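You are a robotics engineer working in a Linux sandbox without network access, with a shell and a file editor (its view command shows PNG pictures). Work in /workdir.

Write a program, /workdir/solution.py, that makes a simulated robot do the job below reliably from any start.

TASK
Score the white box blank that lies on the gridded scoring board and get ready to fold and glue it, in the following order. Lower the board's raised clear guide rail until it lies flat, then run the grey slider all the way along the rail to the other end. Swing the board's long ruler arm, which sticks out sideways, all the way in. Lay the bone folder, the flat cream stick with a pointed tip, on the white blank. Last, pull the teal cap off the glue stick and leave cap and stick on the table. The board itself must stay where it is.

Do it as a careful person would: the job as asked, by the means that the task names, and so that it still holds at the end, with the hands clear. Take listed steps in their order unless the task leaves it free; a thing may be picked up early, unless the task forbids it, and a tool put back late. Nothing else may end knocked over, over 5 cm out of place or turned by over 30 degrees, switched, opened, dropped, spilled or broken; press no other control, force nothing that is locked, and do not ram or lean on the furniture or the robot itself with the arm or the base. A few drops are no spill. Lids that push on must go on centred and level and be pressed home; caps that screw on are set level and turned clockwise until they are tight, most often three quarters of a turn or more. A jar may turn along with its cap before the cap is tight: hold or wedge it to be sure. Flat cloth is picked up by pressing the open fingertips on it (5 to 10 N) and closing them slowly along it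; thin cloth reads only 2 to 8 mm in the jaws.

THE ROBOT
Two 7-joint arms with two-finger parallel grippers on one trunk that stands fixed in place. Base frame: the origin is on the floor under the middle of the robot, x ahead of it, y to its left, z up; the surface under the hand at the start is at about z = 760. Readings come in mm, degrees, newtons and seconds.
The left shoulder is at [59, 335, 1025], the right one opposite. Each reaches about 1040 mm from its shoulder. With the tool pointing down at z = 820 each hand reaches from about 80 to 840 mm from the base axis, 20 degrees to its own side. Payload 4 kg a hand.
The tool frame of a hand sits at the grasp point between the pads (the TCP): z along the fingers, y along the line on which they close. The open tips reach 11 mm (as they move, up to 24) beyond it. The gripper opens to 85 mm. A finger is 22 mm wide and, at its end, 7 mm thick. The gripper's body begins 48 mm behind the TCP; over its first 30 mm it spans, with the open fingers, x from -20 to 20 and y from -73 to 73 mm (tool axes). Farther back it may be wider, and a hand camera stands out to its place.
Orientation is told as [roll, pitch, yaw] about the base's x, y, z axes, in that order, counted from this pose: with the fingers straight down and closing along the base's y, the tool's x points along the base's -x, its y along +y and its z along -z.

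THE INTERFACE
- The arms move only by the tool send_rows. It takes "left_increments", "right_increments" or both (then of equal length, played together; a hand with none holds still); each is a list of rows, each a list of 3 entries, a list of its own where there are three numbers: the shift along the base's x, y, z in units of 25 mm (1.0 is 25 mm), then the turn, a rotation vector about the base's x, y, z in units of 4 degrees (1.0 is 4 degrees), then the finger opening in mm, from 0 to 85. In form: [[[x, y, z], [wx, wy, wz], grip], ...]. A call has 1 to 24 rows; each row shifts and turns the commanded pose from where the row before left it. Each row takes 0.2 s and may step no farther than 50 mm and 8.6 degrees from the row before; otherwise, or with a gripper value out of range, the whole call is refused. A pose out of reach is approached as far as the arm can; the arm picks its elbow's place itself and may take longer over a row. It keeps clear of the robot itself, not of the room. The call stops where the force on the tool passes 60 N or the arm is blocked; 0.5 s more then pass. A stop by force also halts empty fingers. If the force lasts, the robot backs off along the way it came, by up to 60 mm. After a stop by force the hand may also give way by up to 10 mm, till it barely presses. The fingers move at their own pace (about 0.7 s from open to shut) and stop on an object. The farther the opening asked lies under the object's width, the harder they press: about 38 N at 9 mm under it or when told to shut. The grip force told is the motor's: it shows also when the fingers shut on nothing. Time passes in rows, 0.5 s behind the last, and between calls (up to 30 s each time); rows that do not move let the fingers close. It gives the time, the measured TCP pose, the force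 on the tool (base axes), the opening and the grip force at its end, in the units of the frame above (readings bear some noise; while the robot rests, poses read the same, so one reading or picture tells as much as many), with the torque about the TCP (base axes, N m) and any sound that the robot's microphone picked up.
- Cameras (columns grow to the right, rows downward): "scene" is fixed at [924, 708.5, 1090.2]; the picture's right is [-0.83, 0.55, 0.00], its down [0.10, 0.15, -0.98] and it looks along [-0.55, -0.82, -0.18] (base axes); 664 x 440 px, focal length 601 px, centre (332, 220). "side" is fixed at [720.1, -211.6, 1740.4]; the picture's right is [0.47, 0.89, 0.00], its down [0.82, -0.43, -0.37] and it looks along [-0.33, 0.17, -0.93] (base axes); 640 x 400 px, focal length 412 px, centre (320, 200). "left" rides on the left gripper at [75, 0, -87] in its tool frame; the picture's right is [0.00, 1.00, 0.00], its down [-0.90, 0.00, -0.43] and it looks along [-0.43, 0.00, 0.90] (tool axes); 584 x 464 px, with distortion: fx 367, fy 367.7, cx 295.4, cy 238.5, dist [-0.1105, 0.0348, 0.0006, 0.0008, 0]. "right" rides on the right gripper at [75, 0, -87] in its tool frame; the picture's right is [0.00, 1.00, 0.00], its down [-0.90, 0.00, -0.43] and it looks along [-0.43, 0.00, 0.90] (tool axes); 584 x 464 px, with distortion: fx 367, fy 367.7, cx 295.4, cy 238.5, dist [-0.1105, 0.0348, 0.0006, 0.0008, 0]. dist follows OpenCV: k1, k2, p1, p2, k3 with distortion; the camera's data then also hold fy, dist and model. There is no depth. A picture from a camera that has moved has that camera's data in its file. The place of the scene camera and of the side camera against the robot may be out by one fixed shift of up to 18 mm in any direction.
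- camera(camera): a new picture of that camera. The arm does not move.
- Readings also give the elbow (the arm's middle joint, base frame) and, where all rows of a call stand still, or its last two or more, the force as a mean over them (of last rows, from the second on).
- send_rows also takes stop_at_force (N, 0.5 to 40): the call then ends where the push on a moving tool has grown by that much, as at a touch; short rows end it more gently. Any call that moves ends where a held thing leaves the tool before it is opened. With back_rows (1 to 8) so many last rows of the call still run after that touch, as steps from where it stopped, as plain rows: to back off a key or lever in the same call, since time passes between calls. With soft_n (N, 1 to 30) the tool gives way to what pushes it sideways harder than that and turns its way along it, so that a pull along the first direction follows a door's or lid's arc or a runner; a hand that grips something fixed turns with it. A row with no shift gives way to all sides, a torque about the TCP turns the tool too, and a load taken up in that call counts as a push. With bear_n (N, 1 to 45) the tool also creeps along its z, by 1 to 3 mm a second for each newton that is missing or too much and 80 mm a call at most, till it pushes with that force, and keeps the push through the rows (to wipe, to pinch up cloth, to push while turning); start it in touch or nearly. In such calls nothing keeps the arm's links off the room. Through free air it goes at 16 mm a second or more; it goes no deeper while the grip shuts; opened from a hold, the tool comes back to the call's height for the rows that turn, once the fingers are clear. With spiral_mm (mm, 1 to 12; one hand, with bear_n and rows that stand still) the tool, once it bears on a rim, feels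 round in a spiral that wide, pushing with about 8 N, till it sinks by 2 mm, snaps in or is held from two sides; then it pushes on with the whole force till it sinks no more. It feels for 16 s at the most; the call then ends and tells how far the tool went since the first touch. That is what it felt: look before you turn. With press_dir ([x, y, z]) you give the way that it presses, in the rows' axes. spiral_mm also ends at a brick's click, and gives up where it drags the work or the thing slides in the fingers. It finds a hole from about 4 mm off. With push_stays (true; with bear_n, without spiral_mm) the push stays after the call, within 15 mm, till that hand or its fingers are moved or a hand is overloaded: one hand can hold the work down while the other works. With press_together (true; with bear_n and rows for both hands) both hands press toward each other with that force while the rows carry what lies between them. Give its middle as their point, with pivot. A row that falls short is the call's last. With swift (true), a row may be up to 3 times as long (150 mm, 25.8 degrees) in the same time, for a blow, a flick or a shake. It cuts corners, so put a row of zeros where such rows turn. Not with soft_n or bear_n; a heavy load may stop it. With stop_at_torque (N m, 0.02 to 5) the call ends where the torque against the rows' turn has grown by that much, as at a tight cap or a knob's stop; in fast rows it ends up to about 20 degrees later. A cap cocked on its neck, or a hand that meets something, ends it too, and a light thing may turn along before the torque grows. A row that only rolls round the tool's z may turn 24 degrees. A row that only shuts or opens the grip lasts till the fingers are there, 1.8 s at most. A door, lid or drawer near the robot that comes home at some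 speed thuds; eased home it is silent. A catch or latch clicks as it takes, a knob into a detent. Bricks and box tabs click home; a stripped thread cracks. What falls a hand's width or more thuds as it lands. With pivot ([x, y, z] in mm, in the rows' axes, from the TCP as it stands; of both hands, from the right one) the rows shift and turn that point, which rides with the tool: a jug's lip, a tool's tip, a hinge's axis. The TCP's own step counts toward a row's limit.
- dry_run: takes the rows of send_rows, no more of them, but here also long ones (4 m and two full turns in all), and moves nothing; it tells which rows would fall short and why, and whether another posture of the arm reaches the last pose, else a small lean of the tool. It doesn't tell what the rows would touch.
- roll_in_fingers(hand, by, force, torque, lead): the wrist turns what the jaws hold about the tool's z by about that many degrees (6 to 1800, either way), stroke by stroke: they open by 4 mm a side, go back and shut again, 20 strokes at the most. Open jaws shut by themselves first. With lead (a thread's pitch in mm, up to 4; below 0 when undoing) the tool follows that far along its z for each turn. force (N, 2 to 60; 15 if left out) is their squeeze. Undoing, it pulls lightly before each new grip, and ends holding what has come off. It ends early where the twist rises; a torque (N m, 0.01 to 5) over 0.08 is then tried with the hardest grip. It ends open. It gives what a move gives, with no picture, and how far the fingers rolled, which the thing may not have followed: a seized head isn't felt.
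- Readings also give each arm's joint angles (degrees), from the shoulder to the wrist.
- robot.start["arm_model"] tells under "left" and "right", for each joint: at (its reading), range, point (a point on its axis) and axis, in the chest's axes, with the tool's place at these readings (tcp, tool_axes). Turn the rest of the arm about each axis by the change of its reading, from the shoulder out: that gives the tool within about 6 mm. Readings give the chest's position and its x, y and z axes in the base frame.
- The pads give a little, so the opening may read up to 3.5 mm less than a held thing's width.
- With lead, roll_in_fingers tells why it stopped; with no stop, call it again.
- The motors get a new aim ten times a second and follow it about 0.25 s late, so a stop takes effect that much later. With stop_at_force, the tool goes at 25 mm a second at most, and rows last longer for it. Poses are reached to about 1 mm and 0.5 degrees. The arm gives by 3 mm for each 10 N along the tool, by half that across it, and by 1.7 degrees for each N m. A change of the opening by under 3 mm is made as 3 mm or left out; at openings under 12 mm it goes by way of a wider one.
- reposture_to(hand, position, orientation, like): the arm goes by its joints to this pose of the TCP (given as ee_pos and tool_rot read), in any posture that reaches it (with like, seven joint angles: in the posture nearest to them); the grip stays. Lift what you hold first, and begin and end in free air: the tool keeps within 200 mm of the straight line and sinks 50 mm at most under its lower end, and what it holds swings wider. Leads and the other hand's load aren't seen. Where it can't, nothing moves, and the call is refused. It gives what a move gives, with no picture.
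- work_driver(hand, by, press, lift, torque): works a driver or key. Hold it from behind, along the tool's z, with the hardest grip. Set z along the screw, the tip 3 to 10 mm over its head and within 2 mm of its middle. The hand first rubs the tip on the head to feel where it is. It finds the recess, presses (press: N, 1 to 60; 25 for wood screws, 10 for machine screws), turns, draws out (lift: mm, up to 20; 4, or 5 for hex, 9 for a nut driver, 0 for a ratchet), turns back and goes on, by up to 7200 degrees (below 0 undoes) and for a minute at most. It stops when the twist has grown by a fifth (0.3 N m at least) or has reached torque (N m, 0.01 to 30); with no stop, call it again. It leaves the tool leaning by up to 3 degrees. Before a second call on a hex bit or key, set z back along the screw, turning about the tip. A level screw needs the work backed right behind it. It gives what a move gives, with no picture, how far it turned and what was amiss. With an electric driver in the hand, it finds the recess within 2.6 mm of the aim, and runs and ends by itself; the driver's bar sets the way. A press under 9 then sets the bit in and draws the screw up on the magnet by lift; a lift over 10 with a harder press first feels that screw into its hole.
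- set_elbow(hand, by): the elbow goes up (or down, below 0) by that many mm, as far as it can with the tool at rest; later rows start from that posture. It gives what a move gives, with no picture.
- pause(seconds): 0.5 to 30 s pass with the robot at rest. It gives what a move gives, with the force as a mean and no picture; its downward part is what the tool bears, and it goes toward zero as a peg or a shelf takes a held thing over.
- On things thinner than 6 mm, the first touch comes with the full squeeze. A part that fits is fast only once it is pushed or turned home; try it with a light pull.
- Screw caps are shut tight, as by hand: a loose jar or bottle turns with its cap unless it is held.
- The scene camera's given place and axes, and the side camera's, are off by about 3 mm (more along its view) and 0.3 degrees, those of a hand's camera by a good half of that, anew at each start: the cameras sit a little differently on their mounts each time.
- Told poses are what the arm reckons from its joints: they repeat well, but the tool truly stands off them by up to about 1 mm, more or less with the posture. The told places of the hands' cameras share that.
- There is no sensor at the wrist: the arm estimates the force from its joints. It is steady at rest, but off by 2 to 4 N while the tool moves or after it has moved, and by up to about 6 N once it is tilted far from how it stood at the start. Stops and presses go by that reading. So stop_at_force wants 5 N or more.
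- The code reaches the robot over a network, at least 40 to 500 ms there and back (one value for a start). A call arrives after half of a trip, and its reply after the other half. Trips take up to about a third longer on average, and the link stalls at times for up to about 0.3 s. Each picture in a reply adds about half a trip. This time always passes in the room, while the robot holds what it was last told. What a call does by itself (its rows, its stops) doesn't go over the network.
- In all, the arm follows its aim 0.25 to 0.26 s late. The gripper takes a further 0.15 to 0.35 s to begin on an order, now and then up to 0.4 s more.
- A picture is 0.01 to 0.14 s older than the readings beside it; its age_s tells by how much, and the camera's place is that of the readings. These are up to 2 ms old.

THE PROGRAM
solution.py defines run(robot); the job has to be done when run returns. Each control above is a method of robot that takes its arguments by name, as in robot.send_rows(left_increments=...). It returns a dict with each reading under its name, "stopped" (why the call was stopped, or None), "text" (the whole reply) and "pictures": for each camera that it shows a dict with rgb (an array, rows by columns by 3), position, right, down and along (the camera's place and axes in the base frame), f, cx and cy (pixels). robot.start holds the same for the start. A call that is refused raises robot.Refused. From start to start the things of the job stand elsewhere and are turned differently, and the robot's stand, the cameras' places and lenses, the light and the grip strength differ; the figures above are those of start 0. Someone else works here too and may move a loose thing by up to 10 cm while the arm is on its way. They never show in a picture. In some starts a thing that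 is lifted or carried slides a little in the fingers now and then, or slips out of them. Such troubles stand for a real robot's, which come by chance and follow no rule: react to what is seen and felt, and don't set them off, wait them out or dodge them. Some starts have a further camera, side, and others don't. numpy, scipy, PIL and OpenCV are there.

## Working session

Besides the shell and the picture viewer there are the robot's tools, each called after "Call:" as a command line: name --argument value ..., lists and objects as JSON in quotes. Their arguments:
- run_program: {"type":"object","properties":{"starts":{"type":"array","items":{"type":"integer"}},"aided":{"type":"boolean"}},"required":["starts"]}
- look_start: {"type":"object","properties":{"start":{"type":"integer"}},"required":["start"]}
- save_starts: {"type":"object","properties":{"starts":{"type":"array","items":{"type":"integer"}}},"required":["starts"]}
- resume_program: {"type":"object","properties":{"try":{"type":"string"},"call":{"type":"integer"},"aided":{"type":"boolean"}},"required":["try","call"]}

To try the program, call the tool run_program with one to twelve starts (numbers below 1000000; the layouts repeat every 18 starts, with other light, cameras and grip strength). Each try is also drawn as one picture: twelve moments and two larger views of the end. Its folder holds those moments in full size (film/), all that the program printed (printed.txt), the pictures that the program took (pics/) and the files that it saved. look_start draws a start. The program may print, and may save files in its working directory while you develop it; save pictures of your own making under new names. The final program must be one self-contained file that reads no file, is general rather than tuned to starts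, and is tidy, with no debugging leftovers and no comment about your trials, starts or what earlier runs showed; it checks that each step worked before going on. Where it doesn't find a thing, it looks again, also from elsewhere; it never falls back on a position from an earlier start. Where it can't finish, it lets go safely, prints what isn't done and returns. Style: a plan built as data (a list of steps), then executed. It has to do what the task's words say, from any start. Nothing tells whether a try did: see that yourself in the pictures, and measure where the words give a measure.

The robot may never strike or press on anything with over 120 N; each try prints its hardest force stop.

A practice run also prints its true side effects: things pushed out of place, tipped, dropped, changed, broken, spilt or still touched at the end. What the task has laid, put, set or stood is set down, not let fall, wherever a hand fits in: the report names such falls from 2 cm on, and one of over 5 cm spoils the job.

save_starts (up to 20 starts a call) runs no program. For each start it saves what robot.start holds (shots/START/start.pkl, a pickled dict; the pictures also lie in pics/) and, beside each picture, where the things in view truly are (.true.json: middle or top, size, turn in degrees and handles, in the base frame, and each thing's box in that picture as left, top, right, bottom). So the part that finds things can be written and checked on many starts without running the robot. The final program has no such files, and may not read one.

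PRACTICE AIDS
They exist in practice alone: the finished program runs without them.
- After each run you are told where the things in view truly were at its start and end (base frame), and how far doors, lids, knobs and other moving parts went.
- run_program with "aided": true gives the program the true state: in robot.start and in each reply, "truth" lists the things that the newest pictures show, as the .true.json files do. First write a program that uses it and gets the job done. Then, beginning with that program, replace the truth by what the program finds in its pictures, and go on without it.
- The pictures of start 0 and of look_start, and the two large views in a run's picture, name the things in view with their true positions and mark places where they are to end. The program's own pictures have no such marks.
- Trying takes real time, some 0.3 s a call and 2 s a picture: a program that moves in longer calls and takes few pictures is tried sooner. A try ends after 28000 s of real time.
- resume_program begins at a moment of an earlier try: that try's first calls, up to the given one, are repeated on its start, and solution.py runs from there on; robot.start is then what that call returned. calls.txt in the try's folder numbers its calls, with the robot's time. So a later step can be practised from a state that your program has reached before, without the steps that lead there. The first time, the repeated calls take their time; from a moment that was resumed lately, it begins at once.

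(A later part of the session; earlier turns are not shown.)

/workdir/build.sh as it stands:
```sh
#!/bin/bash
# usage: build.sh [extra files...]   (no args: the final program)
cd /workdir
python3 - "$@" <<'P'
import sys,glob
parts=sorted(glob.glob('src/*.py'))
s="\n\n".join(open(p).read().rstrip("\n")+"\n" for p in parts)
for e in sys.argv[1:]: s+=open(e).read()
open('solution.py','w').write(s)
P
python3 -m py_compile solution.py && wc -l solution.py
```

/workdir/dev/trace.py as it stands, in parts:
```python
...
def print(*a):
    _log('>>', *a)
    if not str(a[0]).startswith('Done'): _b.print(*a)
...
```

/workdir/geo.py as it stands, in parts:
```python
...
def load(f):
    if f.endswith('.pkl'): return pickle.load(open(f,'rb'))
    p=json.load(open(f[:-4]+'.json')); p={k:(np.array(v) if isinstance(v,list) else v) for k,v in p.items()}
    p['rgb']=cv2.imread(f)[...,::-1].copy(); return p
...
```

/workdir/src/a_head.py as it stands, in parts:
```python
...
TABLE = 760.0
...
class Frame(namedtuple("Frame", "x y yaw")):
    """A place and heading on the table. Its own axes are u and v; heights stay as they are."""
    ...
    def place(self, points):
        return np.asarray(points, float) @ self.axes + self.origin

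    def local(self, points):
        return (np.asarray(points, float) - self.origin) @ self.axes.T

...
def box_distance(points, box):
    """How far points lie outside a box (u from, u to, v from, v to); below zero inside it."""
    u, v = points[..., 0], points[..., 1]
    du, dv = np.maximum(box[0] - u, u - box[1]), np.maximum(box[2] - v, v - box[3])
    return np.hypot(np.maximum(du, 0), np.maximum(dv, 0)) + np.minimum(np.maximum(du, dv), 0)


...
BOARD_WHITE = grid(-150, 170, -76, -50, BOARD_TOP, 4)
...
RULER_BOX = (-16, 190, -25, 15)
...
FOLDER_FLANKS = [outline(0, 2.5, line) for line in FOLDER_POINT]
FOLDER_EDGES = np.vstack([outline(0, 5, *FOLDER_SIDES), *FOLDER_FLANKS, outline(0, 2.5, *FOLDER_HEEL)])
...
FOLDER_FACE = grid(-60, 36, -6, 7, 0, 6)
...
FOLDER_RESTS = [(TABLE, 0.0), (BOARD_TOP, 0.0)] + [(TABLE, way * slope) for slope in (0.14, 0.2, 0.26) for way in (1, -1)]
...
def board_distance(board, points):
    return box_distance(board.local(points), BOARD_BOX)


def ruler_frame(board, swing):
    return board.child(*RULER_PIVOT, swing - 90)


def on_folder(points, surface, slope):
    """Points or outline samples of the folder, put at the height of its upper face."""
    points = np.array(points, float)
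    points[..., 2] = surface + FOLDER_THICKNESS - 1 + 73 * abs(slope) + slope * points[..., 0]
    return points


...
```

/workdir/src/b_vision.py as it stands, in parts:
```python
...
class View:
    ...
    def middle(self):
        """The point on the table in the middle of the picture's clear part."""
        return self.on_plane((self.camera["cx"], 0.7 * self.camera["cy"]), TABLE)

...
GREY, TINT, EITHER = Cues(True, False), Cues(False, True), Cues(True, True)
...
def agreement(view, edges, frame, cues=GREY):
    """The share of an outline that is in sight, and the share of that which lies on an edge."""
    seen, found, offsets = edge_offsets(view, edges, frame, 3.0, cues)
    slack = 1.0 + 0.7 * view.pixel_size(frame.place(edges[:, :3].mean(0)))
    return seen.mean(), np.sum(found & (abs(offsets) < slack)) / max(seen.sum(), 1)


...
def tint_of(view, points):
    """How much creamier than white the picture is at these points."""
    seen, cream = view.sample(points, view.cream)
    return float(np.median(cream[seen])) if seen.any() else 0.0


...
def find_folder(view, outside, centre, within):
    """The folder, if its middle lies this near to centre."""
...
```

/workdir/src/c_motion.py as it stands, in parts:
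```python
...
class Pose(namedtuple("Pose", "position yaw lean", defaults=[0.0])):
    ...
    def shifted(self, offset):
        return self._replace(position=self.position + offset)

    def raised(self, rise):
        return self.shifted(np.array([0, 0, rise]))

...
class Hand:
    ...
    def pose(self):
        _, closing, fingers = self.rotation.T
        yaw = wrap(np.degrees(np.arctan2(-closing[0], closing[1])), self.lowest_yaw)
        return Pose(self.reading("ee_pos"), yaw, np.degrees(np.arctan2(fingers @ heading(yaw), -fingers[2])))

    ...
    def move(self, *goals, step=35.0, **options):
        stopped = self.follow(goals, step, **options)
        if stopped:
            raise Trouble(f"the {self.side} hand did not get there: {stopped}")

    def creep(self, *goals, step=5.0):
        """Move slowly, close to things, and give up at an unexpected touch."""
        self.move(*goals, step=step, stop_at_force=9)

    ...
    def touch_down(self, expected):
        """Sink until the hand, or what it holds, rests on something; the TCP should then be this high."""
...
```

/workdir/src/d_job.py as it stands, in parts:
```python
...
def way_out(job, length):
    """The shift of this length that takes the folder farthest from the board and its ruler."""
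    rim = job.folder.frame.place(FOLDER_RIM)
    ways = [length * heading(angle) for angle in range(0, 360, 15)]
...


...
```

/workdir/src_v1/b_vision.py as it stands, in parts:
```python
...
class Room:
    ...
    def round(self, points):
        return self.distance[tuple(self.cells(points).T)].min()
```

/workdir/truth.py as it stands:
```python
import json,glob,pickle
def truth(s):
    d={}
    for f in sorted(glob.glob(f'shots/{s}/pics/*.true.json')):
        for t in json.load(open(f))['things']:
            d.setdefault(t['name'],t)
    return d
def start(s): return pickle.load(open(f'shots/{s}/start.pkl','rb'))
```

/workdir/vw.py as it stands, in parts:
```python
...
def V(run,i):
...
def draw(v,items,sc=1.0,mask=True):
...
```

```bash
cd /workdir && cat src/c_motion.py; sed -n 1,250p src/d_job.py
```

```text
# ---------------------------------------------------------------- motion

OPEN, SHUT = 85.0, 0.0
FINGER_WIDTH = 22.0
CLEAR_HEIGHT = TABLE + 150      # a hand this high passes over everything on the table
WRIST_LENGTH = 310.0            # from the TCP back to the wrist
EASY_REACH = 720.0              # from the shoulder to the wrist
FINGERS_DOWN = np.diag([-1.0, 1.0, -1.0])

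# The lowest and highest corners, in the tool's axes, of the half open fingers, the body, the wrist and the camera.
HAND_BOXES = np.array([[(-12, -36, -15), (12, 36, 24)], [(-20, -73, -78), (20, 73, -15)],
                       [(-45, -45, -300), (45, 45, -78)], [(0, -25, -110), (95, 25, -65)]])


class Pose(namedtuple("Pose", "position yaw lean", defaults=[0.0])):
    """A TCP's place, the heading of the hand, and how far its fingers lean that way from straight down."""

    @property
    def rotation(self):
        return Rotation.from_euler("yz", [-self.lean, self.yaw], degrees=True).as_matrix() @ FINGERS_DOWN

    def shifted(self, offset):
        return self._replace(position=self.position + offset)

    def raised(self, rise):
        return self.shifted(np.array([0, 0, rise]))

    def at_height(self, z):
        return self.raised(z - self.position[2])

    def withdrawn(self, length):
        return self.shifted(-length * self.rotation[:, 2])

    def distance_to(self, points):
        """How near a hand in this pose comes to any of the points."""
        local = ((points - self.position) @ self.rotation)[:, None]
        return np.linalg.norm(local - np.clip(local, HAND_BOXES[:, 0], HAND_BOXES[:, 1]), axis=2).min()

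    def way_to(self, goal, step):
        """The poses, one for each row, on the straight way to the goal."""
        turn = np.hypot(goal.yaw - self.yaw, goal.lean - self.lean)
        count = int(max(np.linalg.norm(goal.position - self.position) / step, turn / 7)) + 1
        return [Pose(*(a + (b - a) * i / count for a, b in zip(self, goal))) for i in range(1, count + 1)]


class Hand:
    """One arm with its gripper and camera. Every move starts from the pose that was last read."""

    def __init__(self, robot, side):
        self.robot, self.side, self.reply = robot, side, robot.start
        outward = 1 if side == "left" else -1
        self.shoulder = np.array([59.0, 335.0 * outward, 1025.0])
        self.lowest_yaw = 120 * outward - 180       # a full turn from here lies between the wrist's stops
        self.rest = Pose(np.array([420.0, 430.0 * outward, 1020.0]), 90.0 * outward)
        self.easy_posture = self.reading("joint angles")
        self.grip = OPEN
        self.camera_offset = self.camera_cast = 0.0

    def reading(self, name):
        return np.array(self.reply[f"{self.side}_{name}"], float)

    @property
    def opening(self):
        return float(self.reading("opening"))

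    @property
    def rotation(self):
        return Rotation.from_euler("xyz", self.reading("tool_rot"), degrees=True).as_matrix() @ FINGERS_DOWN

    @property
    def pose(self):
        _, closing, fingers = self.rotation.T
        yaw = wrap(np.degrees(np.arctan2(-closing[0], closing[1])), self.lowest_yaw)
        return Pose(self.reading("ee_pos"), yaw, np.degrees(np.arctan2(fingers @ heading(yaw), -fingers[2])))

    def bearing(self, point):
        """The heading from the shoulder to a point."""
        return np.degrees(np.arctan2(point[1] - self.shoulder[1], point[0] - self.shoulder[0]))

    def reaches(self, pose):
        return np.linalg.norm(pose.withdrawn(WRIST_LENGTH).position - self.shoulder) < EASY_REACH

    def within_reach(self, pose):
        """The pose, drawn toward the shoulder as far as the arm needs to come there with ease."""
        while apart(pose.position, self.shoulder) > 400 and not self.reaches(pose):
            pose = pose.shifted(-5 * heading(self.bearing(pose.position)))
        return pose

    @property
    def loaded(self):
        """Whether the fingers have stopped on something."""
        return self.grip + 4 < self.opening < 38

    def holds(self, width):
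        return self.loaded and abs(self.opening - width) < 4

    def rows(self, way):
        rows, position, rotation = [], self.reading("ee_pos"), self.rotation
        for pose in way:
            turn = Rotation.from_matrix(pose.rotation @ rotation.T).as_rotvec(degrees=True)
            rows.append([((pose.position - position) / 25).tolist(), (turn / 4).tolist(), float(self.grip)])
            position, rotation = pose.position, pose.rotation
        return rows

    def send(self, rows, **options):
        self.reply = self.robot.send_rows(**{f"{self.side}_increments": rows}, **options)
        return self.reply["stopped"]

    def follow(self, goals, step, **options):
        """Go through the goals in rows no longer than step. Tells why it stopped early, if it did."""
        way = []
        for goal in goals:
            way += (way[-1] if way else self.pose).way_to(goal, step)
        for first in range(0, len(way), 24):
            part = way[first:first + 24]
            stopped = self.send(self.rows(part), **options)
            if stopped:
                return stopped
            if np.linalg.norm(self.pose.position - part[-1].position) > 6 or abs(self.pose.yaw - part[-1].yaw) > 5:
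                return "the pose is out of reach"
        return None

    def move(self, *goals, step=35.0, **options):
        stopped = self.follow(goals, step, **options)
        if stopped:
            raise Trouble(f"the {self.side} hand did not get there: {stopped}")

    def creep(self, *goals, step=5.0):
        """Move slowly, close to things, and give up at an unexpected touch."""
        self.move(*goals, step=step, stop_at_force=9)

    def travel(self, goal, grip):
        """Go to the goal by a way that passes over everything on the table."""
        if self.pose.position[2] < CLEAR_HEIGHT - 5:
            self.move(self.pose.at_height(CLEAR_HEIGHT))
        self.grip = grip
        way = self.pose.way_to(goal.at_height(max(goal.position[2], CLEAR_HEIGHT)), 33)
        self.move(*map(self.within_reach, way), goal)

    def go_to_rest(self):
        """Go out of the other hand's way, and bring back the elbow if it has swung inward."""
        if apart(self.pose.position, self.rest.position) > 20:
            self.travel(self.rest, OPEN)
        if abs(self.reading("joint angles")[2] - self.easy_posture[2]) > 40:
            self.reply = self.robot.reposture_to(hand=self.side, position=self.rest.position.tolist(),
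                                                 orientation=[0, 0, self.rest.yaw], like=self.easy_posture.tolist())

    def touch_down(self, expected):
        """Sink until the hand, or what it holds, rests on something; the TCP should then be this high."""
        for _ in range(2):
            if not self.follow([self.pose.at_height(expected - 7)], 1.5, stop_at_force=5):
                raise Trouble(f"the {self.side} hand felt nothing under it")
            if self.pose.position[2] < expected + 3:
                break
        return self.pose.position[2]

        self.grip = opening
        self.send([[[0, 0, 0], [0, 0, 0], float(opening)]])

    def look(self):
        picture = self.robot.camera(camera=self.side)["pictures"][self.side]
        view = View(picture, self.reading("ee_pos"), self.rotation, self.opening, self.camera_cast)
        return view.moved(self.camera_offset)

    def look_from(self, pose):
        self.travel(self.within_reach(pose), OPEN)
        return self.look()
# ---------------------------------------------------------------- looking for things

class Job:
    """The two hands, and the things as they were last seen."""

    def __init__(self, robot):
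        self.robot = robot
        self.left, self.right = Hand(robot, "left"), Hand(robot, "right")
        self.board = self.slider = self.swing = self.blank = self.folder = self.stick = self.cap = None
        self.slider_aim = self.ruler_aim = None
        self.cap_is_upright = False     # known to be so: it was set down that way, or has been felt

    def outside(self, points):
        """How far points on the table lie from the board and its ruler."""
        ruler = box_distance(ruler_frame(self.board, self.swing).local(points), RULER_BOX)
        return np.minimum(board_distance(self.board, points), ruler)

    def only(self, hand):
        """Send the other hand out of the way, and give this one."""
        (self.right if hand is self.left else self.left).go_to_rest()
        return hand


def above(point, height, yaw):
    """The pose, with the TCP this high, from which the camera shows the point clear of the fingers."""
    ahead = 0.25 * (height - TABLE) - 53
    return Pose(point - ahead * heading(yaw), yaw).at_height(height)


def viewpoints(point, height, yaw):
    """The best pose to look at a point from, then others in case that one shows too little."""
    return [above(point + aside * heading(yaw + 90), height + rise, yaw + turn)
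            for aside, rise, turn in ((0, 0, 0), (50, -25, 15), (-50, -25, -15), (0, 70, 0))]


def survey(yaw, *places):
    return [above(np.array([x, y, 0.0]), TABLE + 270, yaw) for x, y in places]


def look_for(what, hand, poses, finder):
    """Look from one pose after another until the finder makes the thing out."""
    for pose in poses:
        found = finder(hand.look_from(pose))
        if found is not None:
            return found
    raise Trouble(f"{what} is not to be seen")


def look_on_board(job, what, hand, place, finder):
    """Look for a thing near a place (u, v) of the board, and fit the board anew in the same picture."""
    def with_board(view):
        board = find_board(view, job.board) or find_board(view)
        if board is None:
            return None
        job.board = board
        return finder(view, board)

    poses = viewpoints(job.board.place([*place, 0]), TABLE + 195, job.board.yaw + hand.rest.yaw)
    return look_for(what, job.only(hand), poses, with_board)


def locate_board(job):
    """Look at the whole board with each hand, which also gauges that hand's camera."""
    for hand in (job.right, job.left):
        places = [job.board[:2]] if job.board else []
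        poses = survey(hand.rest.yaw, *places, (540, 0), (540, 90), (540, -90), (620, 0), (440, 0))
        job.board, offset, cast = look_for("the board", job.only(hand), poses, gauge_on_board)
        hand.camera_offset += offset
        hand.camera_cast += cast


def locate_slider(job, near):
    job.slider = look_on_board(job, "the slider", job.left, (0.6 * near, 40), find_slider)


def locate_ruler(job):
    job.swing = look_on_board(job, "the ruler", job.right, (-70, -130), find_ruler)


def locate_blank(job):
    job.blank = look_on_board(job, "the blank", job.right, (0, 10), partial(find_blank, last=job.blank))


def locate_folder(job):
    """Look where the folder should be, then all over the right hand's part of the table."""
    def in_view(view):
        return find_folder(view, job.outside, view.middle(), 0.7 * (view.camera["position"][2] - TABLE))

    poses = survey(-90, (500, -350), (500, -480), (500, -220), (520, -20), (640, -350), (380, -350), (500, -600))
    if job.folder:
        poses = viewpoints(job.folder.frame.origin, TABLE + 170, -90)[:2] + poses
    job.folder = look_for("the bone folder", job.only(job.right), poses, in_view)


def locate_stick(job):
    """Look at the glue stick aslant, so that its bands show; gives the picture that it was found in."""
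    def in_view(view):
        found = find_stick(view)
        return found and (found, view)

    poses = survey(180, (590, 290), (690, 290), (590, 430), (590, 150), (480, 290))
    if job.stick:
        poses = viewpoints(job.stick.foot + [100, 0, 0], TABLE + 230, 180)[:3] + poses
    job.stick, view = look_for("the glue stick", job.only(job.left), poses, in_view)
    return view


def locate_cap(job):
    """Look for the loose cap round the stick, then from close by and from where the stick can't hide it."""
    hand, foot = job.only(job.left), job.stick.foot
    near = job.cap.centre if job.cap else foot + [70, 0, 0]
    poses = survey(180, *(near[:2] + aside for aside in ((0, 0), (0, 170), (0, -110), (-140, 0), (140, 0))))
    near = look_for("the cap", hand, poses, partial(find_cap, foot=foot, likeness=0.8, lead=0)).centre
    across = wrap(np.degrees(np.arctan2(*(near - foot)[1::-1])) + 90, 80, 180)
    poses = [pose for turn in (0, -45) for pose in viewpoints(near, CLEAR_HEIGHT, across + turn)]
    job.cap = look_for("the cap", hand, poses, partial(find_cap, foot=foot, likeness=0.91, lead=0.025))


# ---------------------------------------------------------------- the rail, the slider and the ruler

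def lower_rail(job):
    """Push the rail's tab over from behind with the shut fingertips, and follow it down."""
    def on_tab(angle):
        (u, radius), (hinge_v, hinge_z) = RAIL_TAB, RAIL_HINGE
        cos, sin, _ = heading(angle)
        tips = job.board.place([u, hinge_v - radius * cos + 3 * sin + 7, hinge_z + radius * sin + 3 * cos])
        return Pose(tips, job.board.yaw).raised(tip_reach(SHUT))

    hand = job.only(job.left)
    hand.travel(on_tab(105).raised(25), SHUT)
    hand.creep(*[on_tab(angle) for angle in range(105, 5, -4)])
    flat = RAIL_TOP + tip_reach(SHUT)
    if hand.touch_down(flat) > flat + 3:
        raise Trouble("the rail does not go down")


def rail_is_flat(job):
    """The slider shows in its place on the board only when the rail is down."""
    locate_slider(job, SLIDER_START)
    return job.slider is not None


Aim = namedtuple("Aim", "board overrun")


def next_aim(last, board, gap, share):
    """The board's frame for a push against a stop, and how far past the stop the finger aims.

    The board slides too easily for a stop to be felt. So a first push ends short, and the next
    is longer by a share of the gap that is then seen. A wide gap means that the finger slipped off.
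    """
    if last is None or apart(last.board.origin, board.origin) > 10:
        return Aim(board, -3.0)
    return last._replace(overrun=min(last.overrun + share * gap + 0.5, 7.0)) if gap < 12 else last


def run_slider(job):
    """Push the slider's plate, below its button, with the lower corner of the leaning fingertips."""
    board, overrun = job.slider_aim = next_aim(job.slider_aim, job.board, job.slider - SLIDER_END, 1.0)

    def pushing(u):
        floor = RAIL_END_TOP if u > SLIDER_START - 8 else RAIL_TOP
        corner = Pose(board.place([u + SLIDER_HALF_LENGTH, SLIDER_V, (floor + SLIDER_TOP) / 2]), board.yaw, 20)
        return corner.shifted(-corner.rotation @ [FINGER_WIDTH / 2, 0, tip_reach(SHUT)])

    hand = job.only(job.left)
    start, end = job.slider + 8, SLIDER_END - overrun
    hand.travel(pushing(start).raised(20), SHUT)
    hand.creep(pushing(start).raised(2))
    hand.creep(pushing(start))
    hand.creep(*[pushing(u) for u in np.arange(start, end + 6, -4.9)], pushing(end + 5))
    hand.creep(pushing(end), step=1.5)
    hand.move(pushing(end + 8).raised(3), pushing(end + 8).raised(25))


def slider_is_at_end(job):
    locate_slider(job, SLIDER_END)
    return job.slider - SLIDER_END < 1.0


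def push_ruler(job, board, to, overrun):
    """Push the ruler's lip round its pivot with the shut fingertips, until it is swung in this far."""
    def pushing(swing, ahead):
        frame = ruler_frame(board, swing)
        return Pose(frame.place(np.add(RULER_PUSH, [0, ahead, tip_reach(SHUT)])), frame.yaw)

    hand = job.only(job.right)
    start = min(job.swing, to - 3)
    hand.travel(pushing(start, -10).raised(25), SHUT)
    hand.creep(pushing(start, -10))
    hand.creep(*[pushing(swing, overrun) for swing in np.arange(start, to - 2.9, 2.0)])
    hand.creep(pushing(to, overrun), step=1.5)
    hand.move(pushing(to, -10), pushing(to, -10).raised(25))


def rulers_gap(job):
    """How far the ruler's lip still is from its stop, where it is pushed."""
    return np.radians(RULER_SWING - job.swing) * RULER_PUSH[0]


def swing_ruler_half_way(job):
    push_ruler(job, job.board, RULER_SWING / 2, 0.0)


def ruler_is_half_way(job):
    locate_ruler(job)
    return job.swing > RULER_SWING / 2 - 10


def swing_ruler_in(job):
    board, overrun = job.ruler_aim = next_aim(job.ruler_aim, job.board, rulers_gap(job), 0.7)
    push_ruler(job, board, RULER_SWING, overrun)


def ruler_is_in(job):
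    locate_ruler(job)
    return rulers_gap(job) < 1.0


# ---------------------------------------------------------------- the bone folder

def sweep_distance(job, frame):
    """How far a folder at this frame lies outside the circle that the ruler's end runs on."""
    return apart(frame.place(FOLDER_RIM), ruler_frame(job.board, 0).origin).min() - RULER_BOX[1]


def way_out(job, length):
    """The shift of this length that takes the folder farthest from the board and its ruler."""
    rim = job.folder.frame.place(FOLDER_RIM)
    ways = [length * heading(angle) for angle in range(0, 360, 15)]
    return max(ways, key=lambda way: job.outside(rim + way).min())


def folder_grasp(job):
    """A pose that straddles the folder near its middle, and the widest opening that has room there."""
    frame, surface = job.folder

    def opening(u):
        fingers = frame.place([[u + du, v, 0] for du in (-12, 0, 12) for v in (-30, 30)])
        gap = job.outside(fingers).min()
        if surface == TABLE:
            return 40 + 2 * min(gap, 0)
        return 40 if gap < -10 else 38      # one finger should come down on the board

    u = max((-6, -16, 4, -26, 14, -36, 24, -46, 34), key=opening)
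    yaw = wrap(frame.yaw, job.right.bearing(frame.origin) - 200, 180)
    return Pose(frame.place([u, 0, surface + tip_reach(FOLDER_WIDTH) + 1.5]), yaw), opening(u)


def drag_folder_out(job):
```

```bash
cd /workdir && sed -n 250,616p src/d_job.py; cat dev/e10.py; cat dev/trace.py
```

```text
def drag_folder_out(job):
    """Draw the folder away from the board or the ruler with the shut fingertips pressed on it."""
    hand, (frame, surface) = job.right, job.folder
    on_top = Pose(frame.origin + way_out(job, 4), hand.pose.yaw).raised(surface + FOLDER_THICKNESS + tip_reach(SHUT))
    hand.set_grip(SHUT)
    hand.move(on_top.raised(25))
    hand.creep(on_top.raised(6))
    hand.touch_down(on_top.position[2])
    hand.move(hand.pose.shifted(way_out(job, 30)), step=3, bear_n=6)
    locate_folder(job)


def come_over_folder(job):
    """Come down over the folder in stages, looking each time. Tells whether it lay still meanwhile."""
    hand = job.only(job.right)
    hand.travel(folder_grasp(job)[0].raised(110), OPEN)
    for rise, within, limit in ((110, 110, 15), (35, 20, 7)):
        hand.move(folder_grasp(job)[0].raised(rise))
        before = job.folder.frame
        found = find_folder(hand.look(), job.outside, before.origin, within)
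        if found is None:
            locate_folder(job)
            return False
        job.folder = found
        if apart(found.frame.origin, before.origin) > limit or abs(wrap(found.frame.yaw - before.yaw)) > 15:
            return False
    return True


def take_folder(job):
    """Grip the folder where it lies."""
    hand = job.right
    for _ in range(6):
        if come_over_folder(job):
            grasp, opening = folder_grasp(job)
            if opening > FOLDER_WIDTH + 8:
                break
            drag_folder_out(job)
    else:
        raise Trouble("the fingers do not get round the bone folder")
    hand.set_grip(opening)
    hand.move(grasp.raised(25))
    hand.creep(grasp.raised(6))
    hand.touch_down(grasp.position[2] - 2.5)
    hand.move(hand.pose.raised(2))
    hand.set_grip(SHUT)
    if not hand.holds(FOLDER_WIDTH):
        raise Trouble("the fingers missed the bone folder")


def put_folder(job, goal, surface):
    """Carry the gripped folder, low over the table and the board, to a frame and set it down.

    It passes crosswise over the slot between the ruler and the board, where it would jam if it fell.
    """
    hand, frame = job.right, job.folder.frame
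    taken = hand.pose
    hang = taken.position[2] - job.folder.surface
    laid = Pose(goal.place(frame.local(taken.position)), taken.yaw + goal.yaw - frame.yaw).at_height(surface + hang)
    carrying = RAIL_TOP + 8 + hang
    if job.folder.surface == TABLE and job.outside(frame.place(FOLDER_RIM)).min() < 5:
        hand.creep(taken.shifted(way_out(job, 15)).raised(1))
    try:
        hand.move(hand.pose.at_height(carrying), step=12)
        lifted, arrived = hand.pose, laid.at_height(carrying)
        yaw = taken.yaw if surface == TABLE else np.clip(taken.yaw, job.board.yaw - 125, job.board.yaw - 55)
        hand.move(lifted._replace(yaw=yaw), arrived._replace(yaw=yaw), arrived, step=25)
    finally:
        job.folder = Folder(Frame(*hand.pose.position[:2], goal.yaw), surface)      # where to look for it next
    hand.creep(laid.raised(8))
    hand.touch_down(laid.position[2])
    if not hand.holds(FOLDER_WIDTH):
        raise Trouble("the bone folder slipped out of the fingers")
    hand.set_grip(FOLDER_WIDTH + 12)
    hand.move(hand.pose.raised(25), step=12)


def parking_spot(job, room):
    """A frame for the folder, unturned, on bare table outside of the ruler's way."""
    frame = job.folder.frame

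    def merit(spot):
        return min(room.clearance(spot.place(FOLDER_RIM)), 25) - 0.02 * apart(spot.origin, frame.origin)

    places = job.board.place(grid(-110, 60, -520, -300, 0, 10)).reshape(-1, 3)
    spots = [Frame(x, y, frame.yaw) for x, y, _ in places]
    return max((spot for spot in spots if sweep_distance(job, spot) > 30), key=merit)


def clear_rulers_way(job):
    """If the folder lies where the ruler will pass, put it down outside of its way."""
    if job.swing is None:
        locate_ruler(job)
    locate_folder(job)
    if not rulers_way_is_clear(job):
        view = job.right.look_from(above(job.board.place([-60, -400, 0]), TABLE + 270, -90))
        room = Room(view, job.folder.frame.place(FOLDER_RIM))
        take_folder(job)
        put_folder(job, parking_spot(job, room), TABLE)
        locate_folder(job)


def rulers_way_is_clear(job):
    return job.folder is not None and sweep_distance(job, job.folder.frame) > 12


def lies_on_blank(job):
    """Whether the folder, as last seen, lies wholly on the part of the blank that the rail leaves free."""
    return box_distance(job.blank.local(job.folder.frame.place(FOLDER_RIM)), BLANK_BOX).max() < 0


def lay_folder(job):
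    """Lay the folder along the middle of the blank, beside the rail."""
    if job.blank is None:
        locate_blank(job)
    if not lies_on_blank(job):
        take_folder(job)
        turn = wrap(job.blank.yaw - job.right.pose.yaw, -90, 180)
        put_folder(job, job.blank.child(0, -8)._replace(yaw=job.folder.frame.yaw + turn), BOARD_TOP + 1)


def folder_is_on_blank(job):
    locate_blank(job)
    locate_folder(job)
    return lies_on_blank(job)


# ---------------------------------------------------------------- the glue stick

def holding_pose(foot, yaw):
    """The right hand's pose round the stick's body: leaning, so that the cap stays free from above."""
    return Pose(foot + [0, 0, 43], yaw, 55).withdrawn(10)


def plan_uncapping(job, room):
    """The heading from which to hold the stick, and a bare spot beyond it for the cap."""
    foot, choices = job.stick.foot, []
    for turn in range(0, -75, -5):
        yaw = job.right.bearing(foot) + turn
        camera = holding_pose(foot, yaw).position - 130 * heading(yaw)
        for ahead, aside, _ in grid(70, 111, -80, 81, 0, 10).reshape(-1, 3):
            spot = foot + ahead * heading(yaw) + aside * heading(yaw + 90)
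            merit = (10 * min(board_distance(job.board, camera), 55) + min(room.clearance(spot), 35)
                     - 0.1 * abs(turn + 20) - 0.05 * apart(spot, foot))
            choices.append((merit, yaw, spot))
    return max(choices, key=lambda choice: choice[0])[1:]


def confirm_stick(job):
    """Look at the stick from where the left hand waits over it."""
    before, found = job.stick, find_stick(job.left.look())
    job.stick = found or before
    if found is None or apart(found.foot, before.foot) > 8:
        raise Trouble("the glue stick is not where it was")


def hold_stick(job, yaw):
    """Grip the stick's body with the right hand, while the left watches from above."""
    holder = job.right
    job.left.travel(Pose(job.stick.foot, yaw + 180).at_height(TABLE + 185), OPEN)
    holder.travel(holding_pose(job.stick.foot, yaw).withdrawn(70), 60)
    confirm_stick(job)
    holder.creep(holding_pose(job.stick.foot, yaw))
    confirm_stick(job)
    holder.set_grip(GLUE_WIDTH - 12)
    if not holder.holds(GLUE_WIDTH):
        raise Trouble("the fingers missed the glue stick")


def pull_cap(job):
    """Hold the stick with the right hand, pull the cap straight up with the left and set it down."""
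    holder, puller = job.right, job.left
    room = Room(locate_stick(job))
    if not job.stick.capped:
        return
    yaw, spot = plan_uncapping(job, room)
    hold_stick(job, yaw)
    aside = heading(yaw + 90)
    foot = job.stick.foot + aside * ((holder.pose.position - job.stick.foot) @ aside)
    on_cap = Pose(foot, yaw + 180).raised(CAP_FOOT + 3 + tip_reach(GLUE_WIDTH))
    puller.grip = 50
    puller.move(on_cap.raised(35), step=15)
    puller.creep(on_cap)
    puller.set_grip(GLUE_WIDTH - 9)
    if not puller.holds(GLUE_WIDTH):
        raise Trouble("the fingers missed the cap")
    pulled = on_cap.raised(NECK_HEIGHT + 8)
    puller.move(on_cap.raised(12), pulled, step=3)
    laid = Pose(spot, yaw + 180).at_height(on_cap.position[2] - CAP_FOOT)
    puller.move(pulled.shifted((spot - foot) * 45 / apart(spot, foot)), laid.raised(18), step=18)
    set_cap_down(job, laid)
    job.cap, job.cap_is_upright = Cap(spot + [0, 0, CAP_HEIGHT / 2], True, 90), True
    puller.move(puller.pose.at_height(TABLE + 185), step=20)
    holder.set_grip(60)
    holder.move(holder.pose.withdrawn(70), step=12)


def set_cap_down(job, laid):
    hand = job.left
    hand.touch_down(laid.position[2])
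    if not hand.holds(GLUE_WIDTH):
        raise Trouble("the cap slipped out of the fingers")
    hand.set_grip(45)


def cap_is_off(job):
    locate_stick(job)
    return not job.stick.capped


# ---------------------------------------------------------------- a cap that has fallen

def hand_gap(job, poses):
    """How near a hand in these poses comes to the open glue stick or to the board."""
    radius = GLUE_WIDTH / 2
    stick = job.stick.foot + [[0, 0, z] for z in np.linspace(0, CAP_FOOT + NECK_HEIGHT, 8)]
    edge = job.board.place([[u, BOARD_BOX[3] - radius, RAIL_TOP - radius] for u in range(*BOARD_BOX[:2], 15)])
    return min(pose.distance_to(np.vstack([stick, edge])) for pose in poses) - radius


def round_cap(centre, yaw, lean):
    """The pose whose fingertips reach just past the cap's middle."""
    return Pose(centre, yaw, lean).withdrawn(tip_reach(GLUE_WIDTH) - 4)


def quarter_turn(cap):
    """The poses in which the cap is gripped, and set down again after it is tipped by a right angle."""
    return round_cap(cap.centre, cap.yaw, 40), round_cap(cap.centre, cap.yaw, -50)


def feeling_pose(cap):
    """The pose, with the fingers 40 apart, in which one fingertip's corner lies amid the standing cap's top."""
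    corner = Pose(cap.centre, cap.yaw, -40).raised(CAP_HEIGHT / 2)
    return corner.shifted(-corner.rotation @ [-FINGER_WIDTH / 2, 23.5, tip_reach(40)])


def room_to_turn(job, cap):
    """The hand's least gap while it turns or feels the cap there; none if the arm can't."""
    taken, laid = quarter_turn(cap)
    if abs(cap.yaw - 90) > 20 or not job.left.reaches(laid):
        return 0.0
    return hand_gap(job, [taken.withdrawn(40), *taken.way_to(laid, 35), feeling_pose(cap)])


def shift_cap(job, taken, laid):
    """Grip the cap in one pose and set it down in another, low over the table unless the stick is in the way."""
    hand = job.left
    hand.travel(taken.withdrawn(40), 45)
    hand.creep(taken)
    hand.set_grip(GLUE_WIDTH - 9)
    if not hand.holds(GLUE_WIDTH):
        raise Trouble("the fingers missed the cap")
    low_gap = hand_gap(job, taken.raised(15).way_to(laid.raised(15), 10))
    rise = 15 if low_gap > min(10, hand_gap(job, [taken]) - 1) else CAP_FOOT + NECK_HEIGHT + 15
    hand.move(taken.raised(rise), laid.raised(rise), laid.raised(15), step=15)
    set_cap_down(job, laid)
    hand.move(hand.pose.withdrawn(40), step=12)


def carry_cap_out(job):
    """Carry the cap, as it stands or lies, to bare table where the hand has room to turn it."""
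    centre, stands, yaw = job.cap
    room = Room(job.left.look_from(above(job.board.place([-50, 420, 0]), TABLE + 270, 180)))
    places = job.board.place(grid(-170, 50, 300, 520, centre[2], 15)).reshape(-1, 3)
    spot = max(places, key=lambda place: 2 * min(room_to_turn(job, Cap(place, True, 90)), 25)
               + min(room.clearance(place), 35) - 0.02 * apart(place, centre))
    grips = [round_cap(centre, yaw + turn, lean) for turn in range(0, 180, 15 if stands else 90) for lean in (0, -20, 20)]
    taken = max(grips, key=lambda grip: min(hand_gap(job, [grip, grip.withdrawn(40)]), 20))
    shift_cap(job, taken, round_cap(spot, taken.yaw + 90 - yaw, taken.lean))
    job.cap = Cap(spot, stands, 90)


def is_closed_on_top(job):
    """The cap's ends look alike, so feel its top: a fingertip's corner sinks into the open end."""
    hand, feeling = job.left, feeling_pose(job.cap)
    hand.travel(feeling.raised(25), 40)
    hand.creep(feeling.raised(6))
    hand.follow([feeling.raised(-6)], 1.0, stop_at_force=5)
    sunk = feeling.position[2] - hand.pose.position[2]
    hand.move(feeling.raised(25))
    return abs(sunk) < 3


def right_cap(job):
    """Bring a cap that has fallen one move nearer to standing with its closed end up."""
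    if job.cap is None or job.cap_is_upright:
        return
    if room_to_turn(job, job.cap) < 10:
        carry_cap_out(job)
    elif job.cap.stands and is_closed_on_top(job):
        job.cap_is_upright = True
    else:
        shift_cap(job, *quarter_turn(job.cap))


def cap_stands_upright(job):
    locate_cap(job)
    job.cap_is_upright &= job.cap.stands
    return job.cap_is_upright


# ---------------------------------------------------------------- the plan

def withdraw(job):
    job.right.go_to_rest()
    job.left.go_to_rest()


def hands_are_clear(job):
    return all(hand.pose.position[2] > CLEAR_HEIGHT for hand in (job.left, job.right))


def let_go(job):
    """Set down what a hand holds, open it a little, and draw it back along its fingers."""
    for hand in (job.left, job.right):
        if hand.loaded:
            if hand.pose.lean < 10:
                hand.follow([hand.pose.at_height(TABLE)], 2.0, stop_at_force=5)
            hand.set_grip(min(hand.opening + 16, OPEN))
        if hand.pose.position[2] < CLEAR_HEIGHT - 5:
            hand.follow([hand.pose.withdrawn(70 if hand.pose.lean > 30 else CLEAR_HEIGHT - hand.pose.position[2])], 12)


Step = namedtuple("Step", "name action check tries")

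PLAN = [
    Step("find the scoring board", locate_board, lambda job: job.board is not None, 2),
    Step("lower the guide rail", lower_rail, rail_is_flat, 3),
    Step("run the slider to the other end", run_slider, slider_is_at_end, 5),
    Step("clear the ruler's way", clear_rulers_way, rulers_way_is_clear, 6),
    Step("swing the ruler half way in", swing_ruler_half_way, ruler_is_half_way, 3),
    Step("see that the ruler's way is still clear", clear_rulers_way, rulers_way_is_clear, 6),
    Step("swing the ruler all the way in", swing_ruler_in, ruler_is_in, 5),
    Step("lay the bone folder on the blank", lay_folder, folder_is_on_blank, 6),
    Step("pull the cap off the glue stick", pull_cap, cap_is_off, 6),
    Step("leave the cap standing on the table", right_cap, cap_stands_upright, 12),
    Step("take the hands away", withdraw, hands_are_clear, 2),
]


def attempt(step, part, job):
    """Run a step's action or check. Tells whether that went well, and lets go if it broke off."""
    try:
        return part(job) in (None, True)
    except (Trouble, job.robot.Refused) as trouble:
        print(f"{step.name}: {trouble}")
        let_go(job)
        return False


def carry_out(step, job):
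    """The check follows a failed action too, so that the next try starts from a fresh look."""
    for _ in range(step.tries):
        acted = attempt(step, step.action, job)
        if attempt(step, step.check, job) and acted:
            return True
    return False


def run(robot):
    job = Job(robot)
    for index, step in enumerate(PLAN):
        if not carry_out(step, job):
            let_go(job)
            print("Not done: " + "; ".join(rest.name for rest in PLAN[index:]))
            return
        print(f"Done: {step.name}")

DROPS = [(555, -190, -90), (555, -150, -125), (555, -132, -60), (540, -125, -90), (555, -108, -100), (600, -120, -120), (600, -92, -80), (560, -70, -55), (560, 12, -90), (500, -170, -55)]
def run(robot):
    job = Job(robot); R = job.right
    job.board = Frame(552., 0., -0.2); job.swing = 88.; job.blank = Frame(561.7, 19.8, 1.1)
    for hand in (job.left, job.right):
        hand.easy_posture = hand.reading('joint angles'); hand.grip = hand.opening
    R.grip = 0; R.camera_cast = -0.05
    step = [s for s in PLAN if s.name.startswith('lay the')][0]
    for x, y, yaw in DROPS:
        print('DROP', x, y, yaw)
        R.move(R.pose.at_height(815), Pose(np.array([x, y, 815.]), yaw), step=25)
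        R.set_grip(34); R.set_grip(0)
        job.folder = Folder(Frame(x, y + 30, 0), TABLE)
        let_go(job); attempt(step, step.check, job)
        sh = lambda: [_truth.get('bone folder', {}).get(k) for k in ('centre', 'yaw', 'tilt')]; print('   fell', sh())
        ok = carry_out(step._replace(tries=3), job)
        print('   RESULT', ok, R.reply['time_s'], sh(), _truth.get('scoring board', {}).get('centre'))
        if not ok: return
        take_folder(job)


# ================================================================ DEV TRACE
import builtins as _b
def _log(*a):
    with open('log.txt', 'a') as f: _b.print(*a, file=f)
def print(*a):
    _log('>>', *a)
    if not str(a[0]).startswith('Done'): _b.print(*a)
_send, _look = Hand.send, Hand.look
def _tsend(self, rows, **o):
    r = _send(self, rows, **o); p = self.pose
    _log(f"  [{self.reply['time_s']:.1f}] {self.side} n={len(rows)} {o or ''} -> {np.round(p.position,1).tolist()} yaw {p.yaw:.1f} lean {p.lean:.1f} op {self.opening} F {self.reading('wrist_force').tolist()} J {self.reading('joint angles').round().astype(int).tolist()} E {self.reading('elbow').round().astype(int).tolist()}", (r or '').replace('the force on the tool changed by as much as was asked', 'TOUCH').split('; the commanded')[0], [l for l in self.reply['text'].split('\n') if 'sound' in l or 'short' in l])
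    return r
_count = [0]
_truth = {}
def _tlook(self):
    import pickle
    reply = self.robot.camera(camera=self.side); picture = reply["pictures"][self.side]
    _count[0] += 1
    t = reply.get('truth') or []
    t = t['things'] if isinstance(t, dict) else t
    _truth.clear(); _truth.update({x['name']: x for x in t})
    args = (picture, self.reading("ee_pos"), self.rotation, self.opening, self.camera_cast)
    _truth['_offset'] = self.camera_offset
    pickle.dump((args, dict(_truth)), open(f"view{_count[0]:02d}.pkl", "wb"))
    _log(f"  view{_count[0]:02d} {self.side}", *[f"|{n.split()[-1]} {[int(c) for c in x['centre']]} {x.get('now', x.get('yaw', ''))}{' tilt %s' % x['tilt'] if x.get('tilt') else ''}" for n, x in sorted(_truth.items(), key=lambda k: k[0]) if n in ('scoring board', 'scoring slider', 'swing-out ruler', 'bone folder', 'glue stick', 'glue stick cap')])
    return View(*args).moved(self.camera_offset)
Hand.send, Hand.look = _tsend, _tlook
def _wrapf(name):
    f = globals()[name]
    def g(*a, **k):
        import time; t = time.process_time(); r = f(*a, **k)
        def sh(x):
            if isinstance(x, Frame): return 'F(%.1f,%.1f,%.1f)' % x
            if isinstance(x, tuple): return '(' + ','.join(sh(y) for y in x) + ')'
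            if isinstance(x, np.ndarray): return str(np.round(x, 1).tolist())
            if isinstance(x, float): return '%.2f' % x
            return str(x)
        _log(f'     {name} -> {sh(r)} ({time.process_time()-t:.1f}s)'); return r
    globals()[name] = g
for _n in 'find_board gauge_on_board find_slider find_ruler find_blank find_folder find_cylinders find_stick find_cap plan_uncapping'.split(): _wrapf(_n)
```

```bash
cd /workdir && cp -r src src_v3 && python3 - <<'P'
p='src/d_job.py'
s=open(p).read()
s=s.replace("""    hand.move(on_top.raised(25))
    hand.creep(on_top.raised(6))
    hand.touch_down(on_top.position[2])
    hand.move(hand.pose.shifted(way_out(job, 30)), step=3, bear_n=6)
""","""    hand.move(on_top.raised(30))
    hand.touch_down(on_top.position[2])
    hand.move(hand.pose.shifted(way_out(job, 30)), step=3, bear_n=6)
""")
open(p,'w').write(s)
P
cat t28.py; cat t24.py; cat vw.py; ls runs
```

```text
from vw import *
import glob,time
def outside_for(T,b0):
    b=Frame(*T['scoring board']['centre'][:2],0) if 'scoring board' in T else b0
    return b
for d in sum((sorted(glob.glob(a)) for a in sys.argv[2:]),[]):
    run=d.split('/')[1]; b=Frame(550,0,0); sw=88; cast=None
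    for f in sorted(glob.glob(d+'/view??.pkl')):
        i=int(f[-6:-4]); a,T=pickle.load(open(f,'rb'))
        if 'scoring board' in T: b=Frame(*T['scoring board']['centre'][:2],0)
        if 'swing-out ruler' in T: sw=T['swing-out ruler']['now']
        t=T.get('bone folder')
        if a[0]['position'][1]>150 or (sys.argv[1]=='tilt' and not (t and t['tilt'])): continue
        v,T=V(run,i)
        if len(a)==4:
            if cast is None: cast=tint_of(v,b.place(BOARD_WHITE))
            v.cream-=cast
        out=lambda p: np.minimum(board_distance(b,p),box_distance(ruler_frame(b,sw).local(p),RULER_BOX))
        t0=time.time(); r=find_folder(v,out,v.middle(),0.7*(v.camera['position'][2]-TABLE))
        err=r and t and (np.round(r.frame.local(t['centre'])[:2],1).tolist(),round(wrap(r.frame.yaw-t['yaw']),1),r.surface)
        bad=(r is not None) if t is None else (r is None or np.hypot(*err[0])>5 or abs(err[1])>3 or (r.surface==TABLE)!=(t['centre'][2]<770 or t['tilt']>6))
        if bad or sys.argv[1]=='tilt': print(run,i,t and (t['centre'],t['tilt']),'->',err if t else r,'%.1fs'%(time.time()-t0),'BAD' if bad else '', t and np.round(agreement(v,on_folder(FOLDER_EDGES,t['centre'][2]-3,0),Frame(*t['centre'][:2],t['yaw']),EITHER),2))
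from vw import *
ims=[]
for a in sys.argv[1:]:
    r,i=a.split(':'); v,T=V(r,int(i)); ims.append(np.uint8(np.clip(v.camera['rgb'][...,::-1],0,255)))
while len(ims)%2: ims.append(ims[0]*0)
cv2.imwrite('v/a.png',np.vstack([np.hstack(ims[i:i+2]) for i in range(0,len(ims),2)]))
from vt import *
import pickle
def V(run,i):
    a,T=pickle.load(open(f'runs/{run}/view{i:02d}.pkl','rb')); return View(*(*a,0.)[:5]).moved(T.get('_offset',0)),T
def draw(v,items,sc=1.0,mask=True):
    im=v.rgb.copy()
    if mask: im[v.clear==0]=im[v.clear==0]*0.7+[50,0,0]
    im=cv2.resize(np.uint8(np.clip(im[...,::-1],0,255)),None,fx=sc,fy=sc,interpolation=cv2.INTER_CUBIC)
    for edges,frame,cues in items:
        seen,found,off=edge_offsets(v,edges,frame,3.0,cues); slack=1.0+0.7*v.pixel_size(frame.place(edges[:,:3].mean(0)))
        for p,s,f,o in zip(v.project(frame.place(edges[:,:3])),seen,found,off):
            cv2.circle(im,tuple(np.int32((p+.5)*sc)),1,(255,0,0) if not s else (0,0,255) if not f else (0,160,0) if abs(o)<slack else (0,200,255),-1)
    return im
002_start0
003_start0
004_start0
005_start0
006_start0
007_start0
008_start0
009_start0
009_start16
010_start101
010_start102
010_start103
010_start104
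010_start105
010_start106
010_start107
010_start109
011_start105
012_start101
012_start102
012_start105
012_start110
012_start111
012_start112
012_start113
012_start114
012_start115
012_start116
013_start105
014_start105
015_start105
016_start105
017_start105
018_start105
019_start105
020_start105
021_start117
021_start118
021_start121
021_start122
021_start123
021_start124
021_start125
021_start126
021_start127
021_start129
022_start118
023_start118
024_start118
025_start118
026_start118
```

```bash
cd /workdir && cat vt.py; ./build.sh >/dev/null; python3 - <<'P'
from vw import *
ims=[]
for run,i in (('021_start118',12),('021_start127',15),('012_start116',1),('023_start118',1)):
    v,T=V(run,i)
    a,_=pickle.load(open(f'runs/{run}/view{i:02d}.pkl','rb'))
    b=Frame(*T['scoring board']['centre'][:2],0); sw=T.get('swing-out ruler',{}).get('now',88)
    if len(a)==4: v.cream-=tint_of(v,b.place(BOARD_WHITE))
    out=lambda p: np.minimum(board_distance(b,p),box_distance(ruler_frame(b,sw).local(p),RULER_BOX))
    r=find_folder(v,out,v.middle(),0.7*(v.camera['position'][2]-TABLE))
    print(run,i,r,T.get('bone folder'))
    if r is None: continue
    for rest in FOLDER_RESTS:
        if rest[0]==r.surface:
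            fr=r.frame
            print('  ',rest,np.round(agreement(v,on_folder(FOLDER_EDGES,*rest),fr,EITHER),2),round(tint_of(v,fr.place(on_folder(FOLDER_FACE,*rest))),3),[round(agreement(v,on_folder(f,*rest),fr,EITHER)[1],2) for f in FOLDER_FLANKS])
    ims.append(draw(v,[(on_folder(FOLDER_EDGES,r.surface,0),r.frame,EITHER)]))
while len(ims)%2: ims.append(ims[0]*0)
cv2.imwrite('v/a.png',np.vstack([np.hstack(ims[i:i+2]) for i in range(0,len(ims),2)]))
P
```

```text
import sys,time
exec(open('src/a_head.py').read()+open('src/b_vision.py').read())
from truth import *
R0=np.diag([-1.,1.,-1.])
def ori(r): return Rotation.from_euler('xyz',r,degrees=True).as_matrix()@R0
def sview(st,h): return View(st['pictures'][h],np.array(st[h+'_ee_pos']),ori(st[h+'_tool_rot']),st[h+'_opening'])
def pview(p,op):
    # tool pose from the camera's
    Rc=np.array([p['right'],p['down'],p['along']]).T
    Tc=np.array([[0,1,0],[-0.902,0,-0.431],[-0.431,0,0.902]]).T
    R=Rc@Tc.T; return View(p,p['position']-R@[75,0,-87],R,op)
021_start118 12 Folder(frame=Frame(x=np.float64(497.65885822870615), y=np.float64(-104.16800884309751), yaw=np.float64(179.02814394119036)), surface=779.0) {'name': 'bone folder', 'centre': [501.0, -399.0, 763.0], 'size': [147.0, 22.0, 6.0], 'yaw': 73.0, 'tilt': 0, 'foot_top_z': [760.0, 766.0]}
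   (779.0, 0.0) [0.71 0.86] -0.0 [np.float64(1.0), np.float64(1.0)]
021_start127 15 Folder(frame=Frame(x=np.float64(498.2139367634745), y=np.float64(-105.44071254772871), yaw=np.float64(178.8765489696798)), surface=779.0) {'name': 'bone folder', 'centre': [569.0, -320.0, 763.0], 'size': [147.0, 22.0, 6.0], 'yaw': 56.0, 'tilt': 0, 'foot_top_z': [760.0, 767.0]}
   (779.0, 0.0) [0.71 0.88] 0.004 [np.float64(1.0), np.float64(1.0)]
012_start116 1 Folder(frame=Frame(x=np.float64(455.2444358377852), y=np.float64(-231.4307290971863), yaw=np.float64(270.8370353097069)), surface=779.0) {'name': 'bone folder', 'centre': [633.0, -365.0, 763.0], 'size': [147.0, 22.0, 6.0], 'yaw': -75.0, 'tilt': 0, 'foot_top_z': [760.0, 766.0]}
   (779.0, 0.0) [0.83 0.86] 0.002 [np.float64(1.0), np.float64(0.75)]
023_start118 1 Folder(frame=Frame(x=np.float64(560.7576027553555), y=np.float64(-143.61999143008327), yaw=np.float64(15.619150039163431)), surface=760.0) {'name': 'bone folder', 'centre': [562.0, -151.0, 763.0], 'size': [147.0, 22.0, 6.0], 'yaw': 9.0, 'tilt': 0, 'foot_top_z': [760.0, 767.0]}
   (760.0, 0.0) [1.   0.17] 0.174 [np.float64(0.08), np.float64(0.0)]
   (760.0, 0.14) [1.   0.97] 0.174 [np.float64(1.0), np.float64(0.83)]
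   (760.0, -0.14) [1.   0.13] 0.176 [np.float64(0.17), np.float64(0.0)]
   (760.0, 0.2) [1.   0.29] 0.18 [np.float64(0.0), np.float64(0.0)]
   (760.0, -0.2) [1.   0.09] 0.18 [np.float64(0.08), np.float64(0.0)]
   (760.0, 0.26) [1.   0.16] 0.182 [np.float64(0.0), np.float64(0.0)]
   (760.0, -0.26) [1.  0.1] 0.361 [np.float64(0.08), np.float64(0.0)]
```

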